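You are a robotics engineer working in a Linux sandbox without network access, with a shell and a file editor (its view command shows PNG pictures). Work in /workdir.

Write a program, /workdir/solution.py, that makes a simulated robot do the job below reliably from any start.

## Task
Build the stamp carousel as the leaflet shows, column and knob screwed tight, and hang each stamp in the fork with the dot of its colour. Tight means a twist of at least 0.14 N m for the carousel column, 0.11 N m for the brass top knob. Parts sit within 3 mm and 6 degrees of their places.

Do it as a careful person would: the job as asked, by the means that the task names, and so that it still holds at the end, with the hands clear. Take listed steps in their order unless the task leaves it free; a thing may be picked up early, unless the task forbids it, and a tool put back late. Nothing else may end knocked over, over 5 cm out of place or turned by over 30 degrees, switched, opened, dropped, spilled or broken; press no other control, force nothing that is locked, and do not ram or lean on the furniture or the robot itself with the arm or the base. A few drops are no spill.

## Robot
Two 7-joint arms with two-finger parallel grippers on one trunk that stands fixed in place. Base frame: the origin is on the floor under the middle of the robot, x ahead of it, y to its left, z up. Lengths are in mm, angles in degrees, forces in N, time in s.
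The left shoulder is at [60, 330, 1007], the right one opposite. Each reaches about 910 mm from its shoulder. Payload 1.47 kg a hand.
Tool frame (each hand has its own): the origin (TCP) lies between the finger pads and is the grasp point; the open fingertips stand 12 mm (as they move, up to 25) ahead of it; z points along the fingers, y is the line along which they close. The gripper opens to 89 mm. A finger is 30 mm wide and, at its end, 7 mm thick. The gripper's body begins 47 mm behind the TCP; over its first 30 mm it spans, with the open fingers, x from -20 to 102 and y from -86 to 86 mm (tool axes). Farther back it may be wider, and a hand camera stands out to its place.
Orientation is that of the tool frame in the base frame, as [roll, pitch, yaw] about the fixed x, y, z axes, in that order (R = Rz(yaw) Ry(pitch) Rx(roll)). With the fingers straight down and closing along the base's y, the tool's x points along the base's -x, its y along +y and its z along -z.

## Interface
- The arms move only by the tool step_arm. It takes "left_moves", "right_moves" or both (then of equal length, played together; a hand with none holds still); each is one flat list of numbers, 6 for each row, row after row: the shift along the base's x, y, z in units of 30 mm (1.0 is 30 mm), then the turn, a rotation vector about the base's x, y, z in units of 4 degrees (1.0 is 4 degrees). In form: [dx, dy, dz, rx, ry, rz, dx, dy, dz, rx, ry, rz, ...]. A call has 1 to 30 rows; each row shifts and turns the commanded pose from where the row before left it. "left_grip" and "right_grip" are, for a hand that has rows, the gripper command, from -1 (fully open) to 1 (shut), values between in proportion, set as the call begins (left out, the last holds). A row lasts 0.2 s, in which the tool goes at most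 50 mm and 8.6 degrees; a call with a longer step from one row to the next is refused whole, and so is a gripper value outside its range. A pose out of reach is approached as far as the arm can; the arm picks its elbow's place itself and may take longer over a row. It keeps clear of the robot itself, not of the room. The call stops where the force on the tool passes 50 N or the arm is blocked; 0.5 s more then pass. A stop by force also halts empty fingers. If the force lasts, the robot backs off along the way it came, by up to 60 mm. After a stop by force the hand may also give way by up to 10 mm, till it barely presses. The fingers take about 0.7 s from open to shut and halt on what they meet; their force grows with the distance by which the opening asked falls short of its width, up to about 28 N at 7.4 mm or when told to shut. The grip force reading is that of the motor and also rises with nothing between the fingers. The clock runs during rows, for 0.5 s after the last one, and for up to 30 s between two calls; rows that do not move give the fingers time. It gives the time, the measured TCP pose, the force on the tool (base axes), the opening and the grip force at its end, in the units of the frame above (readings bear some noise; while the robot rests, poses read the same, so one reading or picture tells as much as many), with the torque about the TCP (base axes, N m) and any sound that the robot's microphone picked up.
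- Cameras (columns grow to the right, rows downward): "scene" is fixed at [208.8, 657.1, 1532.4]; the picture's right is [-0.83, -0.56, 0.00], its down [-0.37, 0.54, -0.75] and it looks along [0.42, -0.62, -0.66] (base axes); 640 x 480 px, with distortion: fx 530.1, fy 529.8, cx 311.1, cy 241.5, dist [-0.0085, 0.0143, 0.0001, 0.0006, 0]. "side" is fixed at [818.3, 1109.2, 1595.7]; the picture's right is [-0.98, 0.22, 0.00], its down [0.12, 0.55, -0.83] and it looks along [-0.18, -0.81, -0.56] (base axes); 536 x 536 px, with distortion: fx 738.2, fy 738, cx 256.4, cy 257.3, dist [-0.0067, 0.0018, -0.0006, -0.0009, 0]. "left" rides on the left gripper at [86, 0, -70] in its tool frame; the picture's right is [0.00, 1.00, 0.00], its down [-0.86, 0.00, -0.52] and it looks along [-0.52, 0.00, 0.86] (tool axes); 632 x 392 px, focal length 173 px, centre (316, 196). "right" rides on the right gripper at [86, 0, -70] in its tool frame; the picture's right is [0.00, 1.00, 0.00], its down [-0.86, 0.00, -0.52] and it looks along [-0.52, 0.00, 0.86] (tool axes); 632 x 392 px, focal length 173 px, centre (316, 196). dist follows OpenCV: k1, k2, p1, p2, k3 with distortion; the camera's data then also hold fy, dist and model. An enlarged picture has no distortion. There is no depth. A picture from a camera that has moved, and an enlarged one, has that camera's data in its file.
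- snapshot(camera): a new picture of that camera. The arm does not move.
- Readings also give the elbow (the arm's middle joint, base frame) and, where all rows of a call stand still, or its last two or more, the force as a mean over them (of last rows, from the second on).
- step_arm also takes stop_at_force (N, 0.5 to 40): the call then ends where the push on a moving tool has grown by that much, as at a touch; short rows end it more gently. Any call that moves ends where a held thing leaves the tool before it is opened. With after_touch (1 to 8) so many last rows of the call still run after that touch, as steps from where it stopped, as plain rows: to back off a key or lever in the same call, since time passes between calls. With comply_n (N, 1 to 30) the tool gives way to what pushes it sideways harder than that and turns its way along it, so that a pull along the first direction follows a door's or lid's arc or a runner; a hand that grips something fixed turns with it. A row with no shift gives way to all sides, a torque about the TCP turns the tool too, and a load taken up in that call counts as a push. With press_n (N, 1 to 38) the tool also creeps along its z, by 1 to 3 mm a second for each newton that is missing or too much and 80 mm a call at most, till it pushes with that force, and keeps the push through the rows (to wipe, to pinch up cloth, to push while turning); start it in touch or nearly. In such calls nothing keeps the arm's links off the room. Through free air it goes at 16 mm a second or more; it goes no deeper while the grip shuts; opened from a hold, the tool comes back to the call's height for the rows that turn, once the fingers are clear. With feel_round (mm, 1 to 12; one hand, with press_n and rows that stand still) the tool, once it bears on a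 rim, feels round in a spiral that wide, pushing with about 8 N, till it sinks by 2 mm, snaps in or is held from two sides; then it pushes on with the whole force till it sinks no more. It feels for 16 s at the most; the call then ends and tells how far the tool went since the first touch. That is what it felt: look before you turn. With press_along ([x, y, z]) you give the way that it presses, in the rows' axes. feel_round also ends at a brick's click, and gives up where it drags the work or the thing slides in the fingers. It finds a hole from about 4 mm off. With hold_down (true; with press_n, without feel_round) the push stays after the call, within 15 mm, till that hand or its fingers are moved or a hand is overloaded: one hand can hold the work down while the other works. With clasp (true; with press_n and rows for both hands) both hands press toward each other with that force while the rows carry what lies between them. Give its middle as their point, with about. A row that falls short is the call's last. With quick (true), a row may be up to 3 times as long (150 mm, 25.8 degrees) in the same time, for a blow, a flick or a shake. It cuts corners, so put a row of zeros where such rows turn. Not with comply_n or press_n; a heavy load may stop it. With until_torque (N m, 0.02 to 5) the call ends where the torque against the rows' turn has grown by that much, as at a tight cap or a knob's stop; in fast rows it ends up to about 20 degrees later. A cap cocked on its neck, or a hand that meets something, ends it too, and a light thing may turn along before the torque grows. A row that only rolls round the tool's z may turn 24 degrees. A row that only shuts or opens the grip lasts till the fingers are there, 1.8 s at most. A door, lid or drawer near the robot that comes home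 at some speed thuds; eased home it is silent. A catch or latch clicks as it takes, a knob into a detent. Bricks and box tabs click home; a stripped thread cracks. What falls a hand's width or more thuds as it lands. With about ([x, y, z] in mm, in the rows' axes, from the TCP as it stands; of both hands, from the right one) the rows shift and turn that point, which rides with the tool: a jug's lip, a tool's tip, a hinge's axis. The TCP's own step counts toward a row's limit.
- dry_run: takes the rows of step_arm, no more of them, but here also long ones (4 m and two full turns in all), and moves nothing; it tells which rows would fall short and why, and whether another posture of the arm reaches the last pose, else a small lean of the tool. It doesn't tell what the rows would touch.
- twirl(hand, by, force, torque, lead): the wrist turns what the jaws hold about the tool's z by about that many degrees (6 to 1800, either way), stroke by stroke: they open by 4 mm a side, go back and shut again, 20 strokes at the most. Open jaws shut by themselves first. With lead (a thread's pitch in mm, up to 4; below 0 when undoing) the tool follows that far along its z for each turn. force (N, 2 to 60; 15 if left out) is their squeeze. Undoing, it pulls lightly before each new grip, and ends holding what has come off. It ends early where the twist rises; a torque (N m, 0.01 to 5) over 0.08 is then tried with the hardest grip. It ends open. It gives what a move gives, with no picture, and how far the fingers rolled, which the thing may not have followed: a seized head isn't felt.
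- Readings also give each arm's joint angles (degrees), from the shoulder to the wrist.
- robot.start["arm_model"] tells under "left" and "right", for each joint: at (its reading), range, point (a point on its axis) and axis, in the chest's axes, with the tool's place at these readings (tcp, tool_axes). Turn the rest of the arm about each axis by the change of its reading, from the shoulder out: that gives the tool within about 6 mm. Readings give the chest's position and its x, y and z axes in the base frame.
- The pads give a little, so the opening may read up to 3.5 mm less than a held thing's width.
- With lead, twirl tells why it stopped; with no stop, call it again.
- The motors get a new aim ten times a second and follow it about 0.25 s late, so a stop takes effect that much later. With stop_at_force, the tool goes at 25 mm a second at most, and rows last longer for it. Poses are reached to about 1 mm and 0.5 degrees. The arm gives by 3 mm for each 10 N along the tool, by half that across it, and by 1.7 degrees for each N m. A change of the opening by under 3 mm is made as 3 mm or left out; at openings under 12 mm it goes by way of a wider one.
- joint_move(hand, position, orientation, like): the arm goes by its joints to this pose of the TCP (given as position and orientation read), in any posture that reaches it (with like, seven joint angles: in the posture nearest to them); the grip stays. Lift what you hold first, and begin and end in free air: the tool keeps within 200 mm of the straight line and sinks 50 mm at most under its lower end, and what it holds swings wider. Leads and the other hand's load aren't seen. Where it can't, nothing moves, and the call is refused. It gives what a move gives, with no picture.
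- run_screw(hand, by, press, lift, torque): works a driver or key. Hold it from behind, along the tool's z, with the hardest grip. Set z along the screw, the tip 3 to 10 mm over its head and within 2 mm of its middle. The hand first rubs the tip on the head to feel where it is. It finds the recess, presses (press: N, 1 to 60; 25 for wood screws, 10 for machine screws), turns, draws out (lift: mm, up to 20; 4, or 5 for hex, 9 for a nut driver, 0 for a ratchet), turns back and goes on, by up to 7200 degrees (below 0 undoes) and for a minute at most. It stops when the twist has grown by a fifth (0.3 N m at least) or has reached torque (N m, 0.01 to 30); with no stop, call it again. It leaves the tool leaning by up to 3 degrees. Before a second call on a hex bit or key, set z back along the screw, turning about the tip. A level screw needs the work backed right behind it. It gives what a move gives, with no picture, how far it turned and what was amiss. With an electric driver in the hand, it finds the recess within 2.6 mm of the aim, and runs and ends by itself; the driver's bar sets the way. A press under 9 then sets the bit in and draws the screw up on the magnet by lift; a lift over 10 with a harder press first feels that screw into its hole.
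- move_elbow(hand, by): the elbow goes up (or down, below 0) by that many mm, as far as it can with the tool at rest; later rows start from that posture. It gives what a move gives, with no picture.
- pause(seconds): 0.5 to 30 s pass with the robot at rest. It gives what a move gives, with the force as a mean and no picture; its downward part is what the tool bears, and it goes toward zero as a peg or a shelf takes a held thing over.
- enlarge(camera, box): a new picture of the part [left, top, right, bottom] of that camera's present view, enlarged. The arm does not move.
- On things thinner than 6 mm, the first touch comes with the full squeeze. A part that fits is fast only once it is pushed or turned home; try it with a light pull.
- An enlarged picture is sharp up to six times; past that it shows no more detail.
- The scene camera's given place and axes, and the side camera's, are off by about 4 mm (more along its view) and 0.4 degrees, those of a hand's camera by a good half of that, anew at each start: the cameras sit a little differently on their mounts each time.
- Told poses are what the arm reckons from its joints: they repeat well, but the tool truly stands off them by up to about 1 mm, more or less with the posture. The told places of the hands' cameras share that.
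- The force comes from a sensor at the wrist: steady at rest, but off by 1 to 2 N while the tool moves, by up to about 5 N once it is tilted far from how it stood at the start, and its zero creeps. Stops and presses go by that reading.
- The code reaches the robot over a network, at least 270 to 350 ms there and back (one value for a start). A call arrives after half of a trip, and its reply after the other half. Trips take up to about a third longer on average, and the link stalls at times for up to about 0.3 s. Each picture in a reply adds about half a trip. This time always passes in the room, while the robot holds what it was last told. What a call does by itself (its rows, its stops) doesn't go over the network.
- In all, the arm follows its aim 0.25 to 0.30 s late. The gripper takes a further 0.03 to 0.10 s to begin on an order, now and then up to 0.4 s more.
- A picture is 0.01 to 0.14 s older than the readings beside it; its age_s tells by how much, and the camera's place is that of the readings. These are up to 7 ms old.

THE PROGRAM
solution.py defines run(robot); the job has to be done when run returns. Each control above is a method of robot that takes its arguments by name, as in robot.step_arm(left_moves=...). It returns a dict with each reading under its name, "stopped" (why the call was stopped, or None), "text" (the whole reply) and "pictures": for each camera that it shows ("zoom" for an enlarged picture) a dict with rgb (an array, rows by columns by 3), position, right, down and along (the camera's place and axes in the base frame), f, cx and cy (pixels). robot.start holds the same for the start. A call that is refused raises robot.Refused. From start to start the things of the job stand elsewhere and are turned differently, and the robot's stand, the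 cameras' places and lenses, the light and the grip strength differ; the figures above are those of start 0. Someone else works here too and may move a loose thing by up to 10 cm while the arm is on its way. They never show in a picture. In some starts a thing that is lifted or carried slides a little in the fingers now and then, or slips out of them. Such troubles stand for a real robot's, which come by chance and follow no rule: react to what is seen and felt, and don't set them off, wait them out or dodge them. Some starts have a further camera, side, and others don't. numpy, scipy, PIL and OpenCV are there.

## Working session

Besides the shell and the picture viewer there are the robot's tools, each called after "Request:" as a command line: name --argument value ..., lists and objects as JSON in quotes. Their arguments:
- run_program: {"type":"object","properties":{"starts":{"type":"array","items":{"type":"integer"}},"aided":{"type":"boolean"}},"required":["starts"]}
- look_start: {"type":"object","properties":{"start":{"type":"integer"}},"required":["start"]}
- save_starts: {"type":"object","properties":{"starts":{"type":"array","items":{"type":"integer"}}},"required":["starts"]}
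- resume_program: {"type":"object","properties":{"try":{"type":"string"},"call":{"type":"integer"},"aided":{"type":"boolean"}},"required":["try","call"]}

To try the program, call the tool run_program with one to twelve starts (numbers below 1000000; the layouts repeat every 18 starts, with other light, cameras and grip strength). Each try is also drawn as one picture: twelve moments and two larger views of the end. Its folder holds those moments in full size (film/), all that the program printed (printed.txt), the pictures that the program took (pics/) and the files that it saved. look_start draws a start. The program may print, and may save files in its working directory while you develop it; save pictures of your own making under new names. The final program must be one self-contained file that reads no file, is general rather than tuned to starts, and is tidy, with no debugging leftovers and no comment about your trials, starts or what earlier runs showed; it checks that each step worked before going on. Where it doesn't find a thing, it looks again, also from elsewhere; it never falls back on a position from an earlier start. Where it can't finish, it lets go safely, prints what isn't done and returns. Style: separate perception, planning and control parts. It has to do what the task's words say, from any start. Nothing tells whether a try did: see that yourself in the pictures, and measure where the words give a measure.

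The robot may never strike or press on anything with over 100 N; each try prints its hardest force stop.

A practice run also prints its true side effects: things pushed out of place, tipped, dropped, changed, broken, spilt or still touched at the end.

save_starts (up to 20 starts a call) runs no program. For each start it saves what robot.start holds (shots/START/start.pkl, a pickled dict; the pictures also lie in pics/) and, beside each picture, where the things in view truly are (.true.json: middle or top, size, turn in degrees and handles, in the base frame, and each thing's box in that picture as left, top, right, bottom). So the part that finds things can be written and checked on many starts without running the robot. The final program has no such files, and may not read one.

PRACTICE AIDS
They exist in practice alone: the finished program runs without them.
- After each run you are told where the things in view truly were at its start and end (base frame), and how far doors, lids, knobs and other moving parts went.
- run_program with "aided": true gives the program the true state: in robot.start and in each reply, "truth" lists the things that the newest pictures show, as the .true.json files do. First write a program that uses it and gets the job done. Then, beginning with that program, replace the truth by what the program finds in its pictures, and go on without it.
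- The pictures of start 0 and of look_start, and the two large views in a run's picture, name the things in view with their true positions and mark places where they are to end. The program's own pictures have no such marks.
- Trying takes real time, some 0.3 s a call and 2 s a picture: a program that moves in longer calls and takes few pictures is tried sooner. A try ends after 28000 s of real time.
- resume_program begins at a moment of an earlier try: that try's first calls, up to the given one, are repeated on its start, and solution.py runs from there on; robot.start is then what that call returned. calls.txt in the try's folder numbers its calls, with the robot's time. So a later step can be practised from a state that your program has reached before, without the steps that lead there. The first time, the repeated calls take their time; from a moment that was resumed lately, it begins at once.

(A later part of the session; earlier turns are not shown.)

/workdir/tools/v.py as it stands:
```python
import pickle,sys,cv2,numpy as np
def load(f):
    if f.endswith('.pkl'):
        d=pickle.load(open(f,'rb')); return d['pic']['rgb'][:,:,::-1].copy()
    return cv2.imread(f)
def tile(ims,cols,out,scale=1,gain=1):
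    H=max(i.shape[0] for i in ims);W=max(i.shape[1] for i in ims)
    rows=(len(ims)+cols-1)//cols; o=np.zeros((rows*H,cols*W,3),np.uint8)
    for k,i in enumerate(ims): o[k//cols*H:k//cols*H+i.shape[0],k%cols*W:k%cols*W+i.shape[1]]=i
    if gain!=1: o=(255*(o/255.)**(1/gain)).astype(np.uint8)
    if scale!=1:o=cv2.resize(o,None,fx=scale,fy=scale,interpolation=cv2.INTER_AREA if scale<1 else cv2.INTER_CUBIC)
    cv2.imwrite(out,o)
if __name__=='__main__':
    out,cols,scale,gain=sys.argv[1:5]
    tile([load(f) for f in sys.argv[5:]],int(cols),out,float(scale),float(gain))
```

```bash
cd /workdir && cat dev/hooks.py dev/rp.py dev/t4.py dev/t9.py tools/lg.sh; ls runs
```

```text
# ======== DEV HOOKS ========
import pickle, time, os, traceback
np.set_printoptions(precision=2,suppress=True,linewidth=220)
_LOG=open('log.txt','w'); _S=dict(job=None,truth={},n=0,fit=0,t=0,depth=0)
def log(*a):
    print('%4d %6.1f'%(_S['n'],_S['t']),' '*_S['depth'],*a,file=_LOG); _LOG.flush()
_TN={'leaflet':'stamp carousel leaflet','foot':'iron carousel foot','wheel':'carousel wheel','column':'carousel column','knob':'brass top knob'}
def _err(part,pose):
    t=_S['truth'].get(_TN.get(part.name,part.name.replace('stamp','office stamp')))
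    if not t or pose is None: return ''
    c=carry(pose,(0,0,part.height/2)); m=60 if part.name=='wheel' else 360
    y=((yaw_of(pose)-t['yaw']-(30 if m==60 else 0)+m/2)%m-m/2) if len(part.yaws)>1 else 0
    return 'ERR %s yaw %.1f tilt %s'%(c-t['centre'],y,t['tilt'])
def _short(a):
    if isinstance(a,Part): return a.name
    if isinstance(a,Transfer): return 'T(%s lean %d spin %d %s %s)'%(a.hand,a.lean,a.spin,a.target[:3,3].round(),a.is_final)
    if isinstance(a,np.ndarray): return str(a[:3,3].round(1))+' %.1f/%.1f'%(yaw_of(a),lean_of(a)) if a.shape==(4,4) else (str(a.round(1)) if a.size<7 else '')
    if isinstance(a,(list,dict,Picture)): return ''
    if isinstance(a,tuple): return '('+','.join(_short(x) for x in a)+')'
    if isinstance(a,float): return '%.2f'%a
    return str(a)
def _trace(cls,name,post=None):
    f=getattr(cls,name)
    def g(self,*a,**k):
        log('>',name,*map(_short,a)); _S['depth']+=1
        try: r=f(self,*a,**k)
        finally: _S['depth']-=1
        x=post(self,a,r) if post else ''
        if r is not None and not isinstance(r,(Picture,list)) or x: log('<',name,_short(r),x)
        return r
    setattr(cls,name,g)
for _n in 'get_ready take_stock survey find look_round read_label pick grip set_down fetch thread_on mount fasten tighten put_wheel hang slide_in lift_off release'.split()+list(globals().get('_MORE',[])):
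    if hasattr(Job,_n): _trace(Job,_n)
_trace(Job,'calibrate',lambda s,a,r:'cam %s %s foot %s'%(s.arm.camera.error[:3,3],Rotation.from_matrix(s.arm.camera.error[:3,:3]).as_rotvec(degrees=True),_err(s.scene.foot,s.scene.foot.pose)))
_trace(Job,'review',lambda s,a,r:str([p.name[:3] for p in r if p.mounted])+' '+_err(s.scene.wheel,s.scene.wheel.pose))
_trace(Job,'poke',lambda s,a,r:'')
_trace(Job,'measure_carousel',lambda s,a,r:_short(a[0].pose)+' '+_err(a[0],a[0].pose))
_ml=Job.measure_load
def _measure_load(s,*a,**k):
    part,g0=s.arm.load; r=_ml(s,*a,**k); g1=s.arm.load[1]; G=(0,0,part.grip_height)
    log('load',part.name,'d',carry(g1,G)-carry(g0,G),'rot',Rotation.from_matrix(g1[:3,:3]@g0[:3,:3].T).as_rotvec(degrees=True),'end',g1[:3,3]-g0[:3,3],'w',s.arm.opening,_err(part,s.arm.tool@g1)); return r
Job.measure_load=_measure_load
_fu=find_upright
def find_upright(scene,part,pictures,area):
    s,p=_fu(scene,part,pictures,area); log('seen',part.name,'%.2f'%s,_short(p) if p is not None else '',_err(part,p)); return s,p
_fn=find_near
def find_near(scene,part,pictures,pose,*a):
    s,p=_fn(scene,part,pictures,pose,*a); log('near',part.name,'%.2f'%s,'d',p[:3,3]-pose[:3,3],_err(part,p)); return s,p
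_ff=find_in_fingers
def find_in_fingers(scene,picture):
    s,g=_ff(scene,picture); log('infingers %.2f'%s,'before',_err(picture.load[0],picture.tool@picture.load[1])); return s,g
_mt=Job.moved_things
def _moved(s):
    r=_mt(s)
    if r: log('MOVED?',[p.name for p in r])
    return r
Job.moved_things=_moved
_call=Arm.call
def _c(s,control,**k):
    r=_call(s,control,**k); _S['n']+=1; _S['t']=r.get('time',_S['t'])
    for t in r.get('truth') or []: _S['truth'][t['name']]=t
    if control not in('enlarge','snapshot'):
        o={a:b for a,b in k.items() if 'moves' not in a and a!='hand'}; n=len(k.get(s.hand+'_moves',[]))//6
        log('.',s.hand[0],control[:5],n,o or '',np.r_[s.tool[:3,3],wrap(tool_pose(s.tool)[3:])].round(1),'F',s.reading('force'),'tw %.3f'%s.twist(),'w',s.opening,'el',s.reading('elbow')[2],'J',s.reading('joint angles')[[0,2,4,5,6]].round(),
            *[(a,r[a]) for a in r if a in('fingers rolled',) or 'sound' in a or 'heard' in a],'STOP '+r['stopped'].replace('the force on the tool changed by as much as was asked','touch')[:110].split('; the commanded')[0] if r.get('stopped') else '')
    return r
Arm.call=_c
_pi=Picture.__init__
def _pinit(s,camera,data,*a,**k):
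    _pi(s,camera,data,*a,**k); s.rgb=data['rgb']; s.n=_S['n']; s.raw=data
Picture.__init__=_pinit
_fit=Look.fit
def _f(s,pose,*a,**k):
    r=_fit(s,pose,*a,**k); os.makedirs('fit',exist_ok=True); _S['fit']+=1
    if len(s.pictures)<3 or 'mount' in k:
      for pic,cover in s:
        im=(255*(pic.rgb[:,:,::-1]/255.)**(1/1.4)).astype(np.uint8).copy()
        for P,c in((pose,(0,0,255)),(r,(0,255,0))):
            pts=carry(P,outline(pic,s.part.marks,P,2.0)[0])
            if len(pts):
              for p in pic.project(pts[pic.shows(cover,pts)]): cv2.circle(im,(int(p[0]*16),int(p[1]*16)),12,c,-1,cv2.LINE_AA,4)
        cv2.imwrite('fit/%04d_%s.jpg'%(pic.n,s.part.name.split()[0]),im)
    return r
Look.fit=_f
def _dump(job,name):
    st=dict(scene=job.scene,cams={h:a.camera for h,a in job.arms.items()},loads={h:a.load for h,a in job.arms.items()},hand=job.arm and job.arm.hand)
    def plain(o):
        if isinstance(o,Part): return o.name
    d=dict(poses={p.name:(p.pose,p.mounted,p.label,p.is_lost) for p in job.scene.parts},scene={k:v for k,v in job.scene.__dict__.items() if k in('forks','table_span','is_surveyed','dot_misfits')},
           cams={h:a.camera.__dict__ for h,a in job.arms.items()},loads={h:a.load and (a.load[0].name,a.load[1]) for h,a in job.arms.items()},hand=st['hand'],truth=_S['truth'])
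    os.makedirs('st',exist_ok=True); pickle.dump(d,open('st/%s.pkl'%name,'wb'))
def _restore(job,f):
    d=pickle.load(open(f,'rb')); by={p.name:p for p in job.scene.parts}
    for n,(a,b,c,e) in d['poses'].items(): by[n].pose,by[n].mounted,by[n].label,by[n].is_lost=a,b,c,e
    job.uncalibrated=[]
    job.scene.__dict__.update(d['scene'])
    for h,a in job.arms.items():
        a.camera.__dict__.update(d['cams'][h]); a.load=d['loads'][h] and (by[d['loads'][h][0]],d['loads'][h][1])
    job.arm=d['hand'] and job.arms[d['hand']]
_ap=Arm.picture
def _pic(s,*a,**k):
    r=_ap(s,*a,**k); _dump(_S['job'],'p%04d'%_S['n']); pickle.dump(dict(data=dict(r.raw,rgb=cv2.imencode('.png',r.rgb)[1]),opening=r.opening,hand=s.hand),open('st/i%04d.pkl'%_S['n'],'wb')); return r
Arm.picture=_pic
_att=Job.attempt
def _attempt(s,step,*a,**k):
    _S['step']=_S.get('step',-1)+1
    if _RESUME and _S['step']<_RESUME[1]: return
    if _STOP is not None and _S['step']>=_STOP: raise Trouble('dev stop')
    _dump(s,'step%02d'%_S['step']); log('=== STEP',_S['step'],'call',_S['n'])
    return _att(s,step,*a,**k)
Job.attempt=_attempt
_print=print
def print(*a,**k):
    if 'file' not in k: log('PRINT',*a)
    _print(*a,**k)
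_ji=Job.__init__
def _jinit(s,robot):
    _ji(s,robot); _S['job']=s
    if _RESUME: _restore(s,'/workdir/runs/%s/st/step%02d.pkl'%_RESUME[:2]); _S['n']=_RESUME[2]
Job.__init__=_jinit
_run=run
def run(robot):
    for t in robot.start.get('truth') or []: _S['truth'][t['name']]=t
    t0=time.process_time()
    try: _run(robot)
    except Exception:
        log(traceback.format_exc()); _print(traceback.format_exc()[-400:])
    _print('end t=%.0f calls=%d cpu=%.0f'%(_S['t'],_S['n'],time.process_time()-t0))
exec(open('/workdir/dev/off.py').read())
def state(run,n):
    d=pickle.load(open('runs/%s/st/p%04d.pkl'%(run,n),'rb')); S=Scene(); by={p.name:p for p in S.parts}
    for k,(a,b,c,e) in d['poses'].items():
        if k in by: by[k].pose,by[k].mounted,by[k].label,by[k].is_lost=a,b,c,e
    S.__dict__.update(d['scene']); cams={}
    for h in d['cams']: cams[h]=Camera(); cams[h].__dict__.update(d['cams'][h])
    loads={h:l and (by[l[0]],l[1]) for h,l in d['loads'].items()}
    return S,cams,loads,d['truth'],by
def pic(run,n,cams,loads=None):
    e=pickle.load(open('runs/%s/st/i%04d.pkl'%(run,n),'rb')); data=dict(e['data']); data['rgb']=cv2.imdecode(data['rgb'],1)
    p=Picture(cams[e['hand']],data,e['opening'],loads and loads[e['hand']]); p.rgb=data['rgb']; p.hand=e['hand']; p.n=n; return p
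def pics(run): return sorted(int(f[-8:-4]) for f in glob.glob('runs/%s/st/i*.pkl'%run))
def save(name,ims,cols=2,scale=1.0):
    h=max(i.shape[0] for i in ims); w=max(i.shape[1] for i in ims); rows=-(-len(ims)//cols); out=np.zeros((rows*h,cols*w,3),np.uint8)
    for k,i in enumerate(ims):
        if i.ndim==2: i=np.dstack([(np.clip(i,0,1)*255).astype(np.uint8)]*3)
        out[k//cols*h:k//cols*h+i.shape[0],k%cols*w:k%cols*w+i.shape[1]]=i
    cv2.imwrite('view/%s.png'%name,cv2.resize(out,None,fx=scale,fy=scale,interpolation=cv2.INTER_AREA))
def terr(part,pose,T):
    t=T.get(tname(part)); return carry(pose,(0,0,part.height/2))-t['centre']
exec(open('dev/off.py').read())
import json
LEAF={}
for d in glob.glob('runs/010_*'): LEAF[int(d[-2:])%18]=pickle.load(open(d+'/T.pkl','rb'))
def scene_for(i,rng):
    T={}
    for f in glob.glob(f'shots/{i}/pics/*.true.json'):
        j=json.load(open(f)); 
        for t in (j if isinstance(j,list) else j.get('things',j.get('truth'))): T[t['name']]=t
    T.update(LEAF.get(i,{})); S=Scene()
    for p in S.parts[1:]: t=T[tname(p)]; p.pose=frame([*t['centre'][:2],800],t['yaw']); p.label=1
    tl=T.get(tname(S.leaflet))
    if tl: S.leaflet.pose=frame(np.array(tl['centre'])-96.5*heading(tl['yaw']+90)-[0,0,129],tl['yaw']+90,30)
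    else: S.leaflet.pose=frame([max([p.place[0]+p.radius+15 for p in S.parts[1:] if abs(p.place[1]-S.foot.place[1])<210]),S.foot.place[1],804],0,30)
    S.forks=dict(zip(COLOURS,rng.permutation(6)*60.)); pl=[p.place for p in S.parts[1:]]; S.table_span=(np.min(pl,0),np.max(pl,0)); S.is_surveyed=True
    return S
LAST=[]
if __name__=='__main__':
  for i in map(int,sys.argv[1:]):
    rng=np.random.default_rng(i); S=scene_for(i,rng); t0=time.time(); out='%d:'%i; Q={h:np.array(PARKED[h],float) for h in PARKED}; cur=[None]; worst=[99]
    def go(h,q,o,load=None):
        if cur[0] not in(None,h): c=cur[0]; cur[0]=None; go(c,np.array(PARKED[c],float),45)
        cur[0]=h; LAST[:]=[q,o,load and load[0].name,clearance(S,h,np.array([Q[h],q]),o,load)]; r=plan_route(S,h,Q[h],q,o,load); Q[h]=r[-1]; worst[0]=min(worst[0],clearance(S,h,r,o,load).min())
    def do(p,tc,aside=False):
        global out
        out+=' '+p.name[:3]
        for _ in range(4):
            bias=np.zeros((2,5,24))+np.array([h!=cur[0] for h in SHOULDERS])[:,None,None]
            pl=plan_transfer(S,p,tc,bias,aside); g=grasp_frame(p,pl.lean,pl.spin); h=pl.hand; out+='%s%s%d'%('' if pl.is_final else '*',h[0].upper(),pl.lean)
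            q=holding_pose(p,p.pose,g); go(h,raised(q,hover_for(p)),opening_for(p)); Q[h]=raised(unwound(h,q),25); p.pose=None; q=holding_pose(p,pl.target,g)
            if pl.is_final:
                b=S.wheel if S.wheel.mounted else S.column if S.column.mounted else S.foot
                go(h,plan_viewpoint(S,h,View(Camera(),np.eye(4),p.width,(p,g)),b,q,150 if b is S.wheel else 210 if b is S.column else 190),p.width,(p,g))
            go(h,shifted(q,entry_shift(S,pl.target)) if pl.is_final and p in S.stamps else raised(q,41 if p is S.wheel else 22),p.width,(p,g))
            p.pose=pl.target; p.mounted=pl.is_final; Q[h]=within_reach(h,[raised(unwound(h,q),hover_for(p)-10)])[0]
            if pl.is_final or aside: return
    try:
        z=np.zeros(24); do(S.column,z); plan_screwing(S,S.column,cur[0])
        for p in [S.knob,*S.stamps]:
            if np.linalg.norm(p.place-S.foot.place)<132: do(p,None,True)
        do(S.wheel,wheel_turn_costs(S)); do(S.knob,z); plan_screwing(S,S.knob,cur[0])
        for p in S.stamps: do(p,np.where(SPINS==0,0,np.inf))
    except Trouble as t:
        import traceback; out+=' TROUBLE '+str(t)+str([f.lineno for f in traceback.extract_tb(t.__traceback__)])+str(Q)+str(LAST)
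    print(out,'gap %.0f %.0fs'%(worst[0],time.time()-t0),flush=True)
exec(open('dev/off.py').read())
R={}; t0=time.time()
for d in sorted(glob.glob('runs/012_*')):
    S,cams,P=loadC(d); by={p.name:p for p in S.parts}
    for p in P:
        if p.tag.startswith('hover'):
            C=by[p.tag[6:]]; s,q=find_upright(S,C,[p],around(C.place+(1,-1,0),12)); look=Look(S,C,[p])
            G=grid(24,.75); G=G[np.linalg.norm(G,axis=1)>7]; f=look.clarity(C.pose,G).max()
            e=p.tool[:3,:3].T@(q[:3,3]-C.place); y=(yaw_of(q)-yaw_of(C.pose)+90)%180-90 if C in S.stamps else 0
            R.setdefault(p.tag,[]).append([np.linalg.norm(e),s,f,e[0],y])
    sv=[p for p in P if p.tag=='survey']
    for C in S.parts[1:]:
        t=C.pose; C.pose=None; s,q=find_upright(S,C,sv,WORK_AREA); C.pose=t
        m=60 if C is S.wheel else 180
        y=(yaw_of(q)-yaw_of(C.pose)+m/2)%m-m/2 if len(C.yaws)>1 and q is not None else 0
        R.setdefault('sv '+C.name,[]).append([np.linalg.norm(q[:3,3]-C.place) if q is not None else 99,s,0,0,y])
for k,v in R.items():
    v=np.array(v); print('%-18s'%k,len(v),'err',np.sort(v[:,0])[[len(v)//2,-2,-1]],'score min',np.sort(v[:,1])[:3],'false max',np.sort(v[:,2])[-2:],'bias x %.2f'%v[:,3].mean(),'yaw',np.sort(np.abs(v[:,4]))[-2:])
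print(time.time()-t0)
#!/bin/bash
# lg.sh run from to : compact log between calls
awk -v a=$2 -v b=$3 '$1>=a && $1<=b' runs/$1/log.txt | sed -E 's/^ *([0-9]+) +[0-9.]+ +/\1 /; s/ el [0-9.]+ J \[[^]]*\]//; s/ +/ /g; s/STOP stopped in row ([0-9]+) \([a-z]+ hand\):/STOP \1/; s/\{.stop_at_force.: ([0-9.]+)\}/f\1/; s/step_ //' | cut -c1-${4:-170}
002_start0
003_start0
004_start0
005_start1
006_start1
007_start1
008_start1
009_start1
010_start18
010_start20
010_start21
010_start22
010_start23
010_start24
010_start27
010_start28
010_start31
010_start32
010_start33
010_start34
011_start1
011_start10
011_start3
011_start7
012_start36
012_start37
012_start38
012_start39
012_start40
012_start41
012_start43
012_start44
012_start46
012_start47
012_start50
012_start53
013_start36
014_start0
014_start1
014_start10
014_start11
014_start2
014_start3
014_start4
014_start5
014_start6
014_start7
014_start8
014_start9
```

```bash
cd /workdir && for i in 0 1 2 3 4 5 6 7 8 9 10 11; do echo "== $i"; cut -c1-150 runs/014_start$i/printed.txt | uniq -c | head -8; done; ls runs/014_start9; cat dev/off.py
```

```text
== 0
      5 trouble: the red stamp could not be taken
      1 not done: g failed 5 times
      1 end t=1228 calls=456 cpu=37
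== 1
      1 trouble: the grip on the knob failed
      4 trouble: the knob was not found
      1 not done: g failed 5 times
      1 end t=739 calls=286 cpu=24
== 2
      1 trouble: the column would not go on
      1 trouble: the wheel could not be taken
      1 trouble: the fingers met something on the way to the yellow stamp
      1 end t=1338 calls=528 cpu=37
== 3
      5 trouble: the column would not go on
      1 not done: g failed 5 times
      1 end t=970 calls=478 cpu=21
== 4
      5 trouble: the left camera's views of the foot don't agree
      1 not done: g failed 5 times
      1 end t=329 calls=142 cpu=10
== 5
      3 trouble: the column would not go on
      1 trouble: the column slipped out of the fingers
      1 trouble: the column was not found
      1 not done: g failed 5 times
      1 end t=744 calls=357 cpu=35
== 6
      1 trouble: the red stamp met something on its way into the fork
      4 trouble: the table was not felt where it should be
      1 not done: g failed 5 times
      1 end t=704 calls=208 cpu=21
== 7
      2 trouble: the column would not go on
      5 trouble: the left hand did not get there (None)
      1 not done: g failed 5 times
      1 end t=820 calls=354 cpu=20
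== 8
      1 trouble: the red stamp met something on its way into the fork
      4 trouble: the table was not felt where it should be
      1 not done: g failed 5 times
      1 end t=716 calls=206 cpu=21
== 9
      4 trouble: the yellow stamp does not hang right
      1 end t=1087 calls=371 cpu=29
== 10
      3 trouble: the column would not go on
      1 end t=1386 calls=552 cpu=29
== 11
      2 trouble: the table was not felt where it should be
      2 trouble: there is no free way for the left hand
      1 trouble: the table was not felt where it should be
      1 not done: g failed 5 times
      1 end t=206 calls=80 cpu=17
calls.txt
film
film.png
fit
log.txt
pics
printed.txt
solution.py
st
import sys,glob,pickle,time,importlib.util
sys.path[:0]=['tools']
src=''.join(open(f).read() for f in sorted(glob.glob('/workdir/src/p*.py')))
exec(compile(src,'sol','exec'),globals())
from v import tile
np.set_printoptions(precision=2,suppress=True,linewidth=200)
TN={'leaflet':'stamp carousel leaflet','foot':'iron carousel foot','wheel':'carousel wheel','column':'carousel column','knob':'brass top knob'}
def tname(p): return TN.get(p.name,p.name.replace('stamp','office stamp'))
def LP(f,cam,hand):
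    d=pickle.load(open(f,'rb')); p=Picture(cam,d['pic'],d['state'][hand+'_width']); p.rgb=d['pic']['rgb']; return p
def draw(pic,items,gain=1.4,cover=None):
    im=(255*(pic.rgb[:,:,::-1]/255.)**(1/gain)).astype(np.uint8).copy()
    if cover is not None: im[cover>4000]=im[cover>4000]//2+np.array([0,0,90],np.uint8)
    for solids,pose in items:
        rim,_=outline(pic,solids,pose,3.0)
        for p in pic.project(carry(pose,rim)): cv2.circle(im,(int(p[0]*16),int(p[1]*16)),10,(0,255,0),-1,cv2.LINE_AA,4)
    return im
def loadD(d):
    R=pickle.load(open(d+'/D.pkl','rb')); cams={h:Camera() for h in SHOULDERS}; out=[]
    for e in R['D']:
        data=dict(e['data']); data['rgb']=cv2.imdecode(data['rgb'],1); p=Picture(cams[e['hand']],data,e['opening']); p.rgb=data['rgb']; p.tag=e['tag']; p.hand=e['hand']; p.truth=e['truth']; out.append(p)
    for h in cams: learn_table_tint([p for p in out if p.hand==h and p.tag=='survey'])
    S=Scene(); S.leaflet.pose=R['leaflet']; T=out[-1].truth
    for p in S.parts[1:]: t=T[tname(p)]; p.pose=frame([*t['centre'][:2],800],t['yaw']+(30 if p is S.wheel else 0))
    S.is_surveyed=True
    return S,cams,out
def camstr(c): return '%s %s'%(c.error[:3,3],Rotation.from_matrix(c.error[:3,:3]).as_rotvec(degrees=True))
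def loadC(d):
    S,cams,P=loadD(d); cal=pickle.load(open('dev/cal12.pkl','rb'))
    for h in cams: cams[h].error=cal[d,h]
    return S,cams,P
```

View /workdir/start0/pics/000_scene.png

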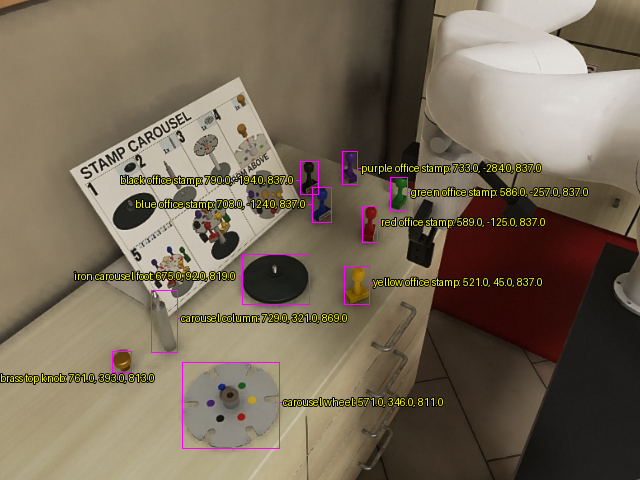

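```bash
cd /workdir
grep -n "STEP\|PRINT" runs/014_start2/log.txt | cut -c1-120; awk '/=== STEP 10/,0' runs/014_start2/log.txt | sed -E 's/^ *([0-9]+) +[0-9.]+ +/\1 /; s/ el [0-9.]+ J \[[^]]*\]//; s/ +/ /g' | cut -c1-150 | tail -48
```

```text
1:   0    0.0  === STEP 0 call 0
31:  41   90.7  === STEP 1 call 41
48:  50  111.5  === STEP 2 call 50
234: 155  330.6  PRINT trouble: the column would not go on
290: 192  505.8  === STEP 3 call 192
386: 255  623.6  PRINT trouble: the wheel could not be taken
476: 314  741.6  === STEP 4 call 314
550: 366  999.6  === STEP 5 call 366
586: 388 1044.7  === STEP 6 call 388
610: 404 1075.9  PRINT trouble: the fingers met something on the way to the yellow stamp
663: 437 1141.3  === STEP 7 call 437
700: 458 1182.9  === STEP 8 call 458
741: 482 1234.7  === STEP 9 call 482
783: 506 1287.3  === STEP 10 call 506
823: 527 1332.2  === STEP 11 call 527
506 === STEP 10 call 506
506 > hang black stamp
506 > slide_in black stamp
506 > fetch black stamp 
506 > read_label black stamp
506 > pick black stamp T(right lean 20 spin 270 [ 730. -120. 879.] True)
507 . r step_ 20 [ 757.4 -407. 930.1 -1.6 19.9] F [-0.3 0.5 0.1] tw 0.004 w 45.6 
509 seen black stamp 0.62 [ 761.8 -407. 800. ] 86.2/0.0 ERR [-0.16 0.99 0. ] yaw 0.2 tilt 0
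509 > grip black stamp [-25. -0. 80.9] 90.0/160.0
510 . r step_ 5 [ 757.8 -406.9 910.1 -3.4 19.9] F [-0.3 0.4 0.1] tw -0.001 w 45.6 
511 . r step_ 8 {'stop_at_force': 4.0} [ 757.5 -406.4 884.8 -3.8 20.1] F [-0.3 0.5 0.3] tw 0.004 w 45.6 
512 . r step_ 3 [ 757.5 -406.3 885. -3.8 20.1] F [-0.3 0.6 0.2] tw 0.010 w 45.6 
513 . r step_ 1 {'right_grip': 1.0} [ 757.5 -406.3 885. -3.8 20.1] F [-0.3 0.5 0.3] tw 0.007 w 23.9 
514 . r step_ 6 [ 757.8 -406.4 909.4 -3.8 20.1] F [-0.2 0.7 -0.1] tw -0.007 w 23.9 
514 < pick True 
514 < fetch [ 729.5 -120.2 879. ] 104.2/0.0 
514 > measure_carousel wheel [ 725.3 -121.3 964. 14.2 20.1] (0)
515 . r step_ 20 [ 608.7 -150.1 1055.3 14. 20. ] F [-0.2 0.5 -0.3] tw 0.004 w 23.9 
516 near wheel 0.89 d [-0.25 0.37 0. ] ERR [-0.58 0.24 0.5 ] yaw 0.2 tilt 0
516 < measure_carousel None [ 674.4 -133.8 930. ] -45.8/0.0 ERR [-0.58 0.24 0.5 ] yaw 0.2 tilt 0
517 . r step_ 14 [ 766.8 -110. 973.2 13.9 20.2] F [-0.2 0.6 -0.2] tw 0.008 w 23.9 
518 infingers 0.57 before ERR [-0.92 0.13 -0.39] yaw -0.1 tilt 1
518 load black stamp d [-2.71 -0.19 3.28] rot [-3.27 -4.21 10.05] end [-6.95 -1.03 1.54] w 23.9 ERR [-4.13 -0.49 -4.74] yaw -10.7 tilt 1
519 . r step_ 6 [ 767.3 -111.5 977.9 24.7 24.1] F [-0.4 0.6 -0.4] tw 0.013 w 23.9 
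520 . r step_ 19 {'stop_at_force': 2.5} [ 726. -122.5 977.9 24.7 24.1] F [-0.4 0.7 -0.5] tw 0.013 w 23.9 
521 . r step_ 14 {'stop_at_force': 2.0} [ 725.9 -122.6 964.6 24.7 24.1] F [-0.3 0.8 -0.3] tw 0.016 w 23.9 
521 > release black stamp
522 . r step_ 1 {'right_grip': -0.03370786516853941} [ 726. -122.6 964.7 24.7 24.1] F [-0.3 0.7 -0.3] tw 0.013 w 45.6 
523 . r step_ 6 [ 725.6 -122.4 1000.1 24.7 24.1] F [-0.3 0.6 -0.4] tw 0.009 w 45.6 
523 > review
524 . r step_ 8 [ 642.4 -148.7 1019.5 25. 30.1] F [-0.5 0.8 -0.2] tw 0.002 w 45.6 
526 . r step_ 11 [ 665.4 -167.5 1019.1 75. 30.1] F [-0.4 0.6 -0.4] tw 0.032 w 45.6 
527 near wheel 0.94 d [-0.06 -0.55 0. ] ERR [-0.64 -0.31 0.5 ] yaw 0.1 tilt 0
527 near red stamp 0.55 d [-0.6 0.83 0. ] ERR [-0.75 -0.04 0. ] yaw 0.1 tilt 0
527 near yellow stamp 0.44 d [ 0.41 -0.29 0. ] ERR [-0.63 -0.96 0. ] yaw 0.1 tilt 0
527 near green stamp 0.54 d [ 1.16 -0.19 0. ] ERR [-0.38 -0.29 0. ] yaw -0.9 tilt 0
527 near blue stamp 0.58 d [0.81 1.03 0. ] ERR [-0.34 -0.71 0. ] yaw -0.9 tilt 0
527 near purple stamp 0.63 d [-1.08 1.08 0. ] ERR [-1.34 0.13 0. ] yaw 3.1 tilt 0
527 near black stamp 0.58 d [-0.11 0.03 0. ] ERR [-4.86 -1.48 -2. ] yaw -10.9 tilt 6
527 < review [] ERR [-0.64 -0.31 0.5 ] yaw 0.1 tilt 0
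527 === STEP 11 call 527
528 . r step_ 22 [ 400. -499.7 1130.2 -24.9 0. ] F [-0.1 0.4 0.3] tw 0.010 w 45.6 
```

```bash
cd /workdir && grep -h "near .* stamp" runs/014_start9/log.txt | sed -E 's/^ *([0-9]+) +[0-9.]+ +/\1 /; s/ +/ /g' | cut -c1-130 | head -24
```

```text
186 near red stamp 0.61 d [-0.43 -0.39 0. ] ERR [-0.56 -0.56 0. ] yaw 0.0 tilt 0
207 near red stamp 0.63 d [-0.31 -0.44 0. ] ERR [-0.37 -0.11 0. ] yaw -0.3 tilt 0
207 near yellow stamp 0.34 d [-1. -1.17 0. ] ERR [-0.37 -1.35 0. ] yaw 1.7 tilt 0
211 near red stamp 0.63 d [-0.45 -0.71 0. ] ERR [-0.32 -0.08 0. ] yaw -0.3 tilt 0
211 near yellow stamp 0.41 d [ 0.37 -3.33 0. ] ERR [ 1.16 -3.22 0. ] yaw 1.7 tilt 0
225 near red stamp 0.62 d [-0.49 -0.41 0. ] ERR [-0.58 -0.63 0. ] yaw -1.1 tilt 0
225 near yellow stamp 0.31 d [0.92 3.29 0. ] ERR [0.29 1.77 0. ] yaw 1.9 tilt 0
229 near red stamp 0.70 d [-0.42 -0.25 0. ] ERR [-0.7 -0.06 0. ] yaw -1.1 tilt 0
229 near yellow stamp 0.46 d [-1.62 4.89 0. ] ERR [-2.44 3.78 0. ] yaw 1.9 tilt 0
243 near red stamp 0.59 d [-2.04 -0.02 0. ] ERR [-2.61 0.31 0. ] yaw -0.2 tilt 0
243 near yellow stamp 0.39 d [ 0. -0.35 0. ] ERR [0.07 1.46 0. ] yaw 0.8 tilt 0
247 near red stamp 0.70 d [-0.42 -0.5 0. ] ERR [-1.16 0.17 0. ] yaw -0.2 tilt 0
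247 near yellow stamp 0.47 d [-2.93 1.08 0. ] ERR [-3.05 3.22 0. ] yaw 0.8 tilt 0
261 near red stamp 0.69 d [-0.51 -0.65 0. ] ERR [-0.17 0.35 0. ] yaw 0.4 tilt 0
261 near yellow stamp 0.29 d [2.06 1.99 0. ] ERR [0.37 1.56 0. ] yaw -1.6 tilt 0
265 near red stamp 0.64 d [-0.42 -0.72 0. ] ERR [-0.12 0.39 0. ] yaw 0.4 tilt 0
265 near yellow stamp 0.45 d [1.91 2.03 0. ] ERR [0.2 1.71 0. ] yaw -1.6 tilt 0
279 near red stamp 0.64 d [-0.53 -0.65 0. ] ERR [-0.44 0.27 0. ] yaw 0.2 tilt 0
279 near yellow stamp 0.43 d [0.01 0.17 0. ] ERR [0.22 1.69 0. ] yaw -1.8 tilt 0
302 near red stamp 0.74 d [-0.92 -0.61 0. ] ERR [-1.02 0.44 0. ] yaw 0.3 tilt 0
302 near yellow stamp 0.42 d [-1.62 -1.95 0. ] ERR [-1.63 -0.3 0. ] yaw -1.7 tilt 0
302 near green stamp 0.42 d [-0.11 -0.49 0. ] ERR [-0.86 0.54 0. ] yaw 1.3 tilt 0
323 near red stamp 0.72 d [-0.39 -0.79 0. ] ERR [-1.57 -0.21 0. ] yaw -0.3 tilt 0
323 near yellow stamp 0.49 d [-0.95 -1.85 0. ] ERR [-1.47 0.21 0. ] yaw -1.3 tilt 0
```

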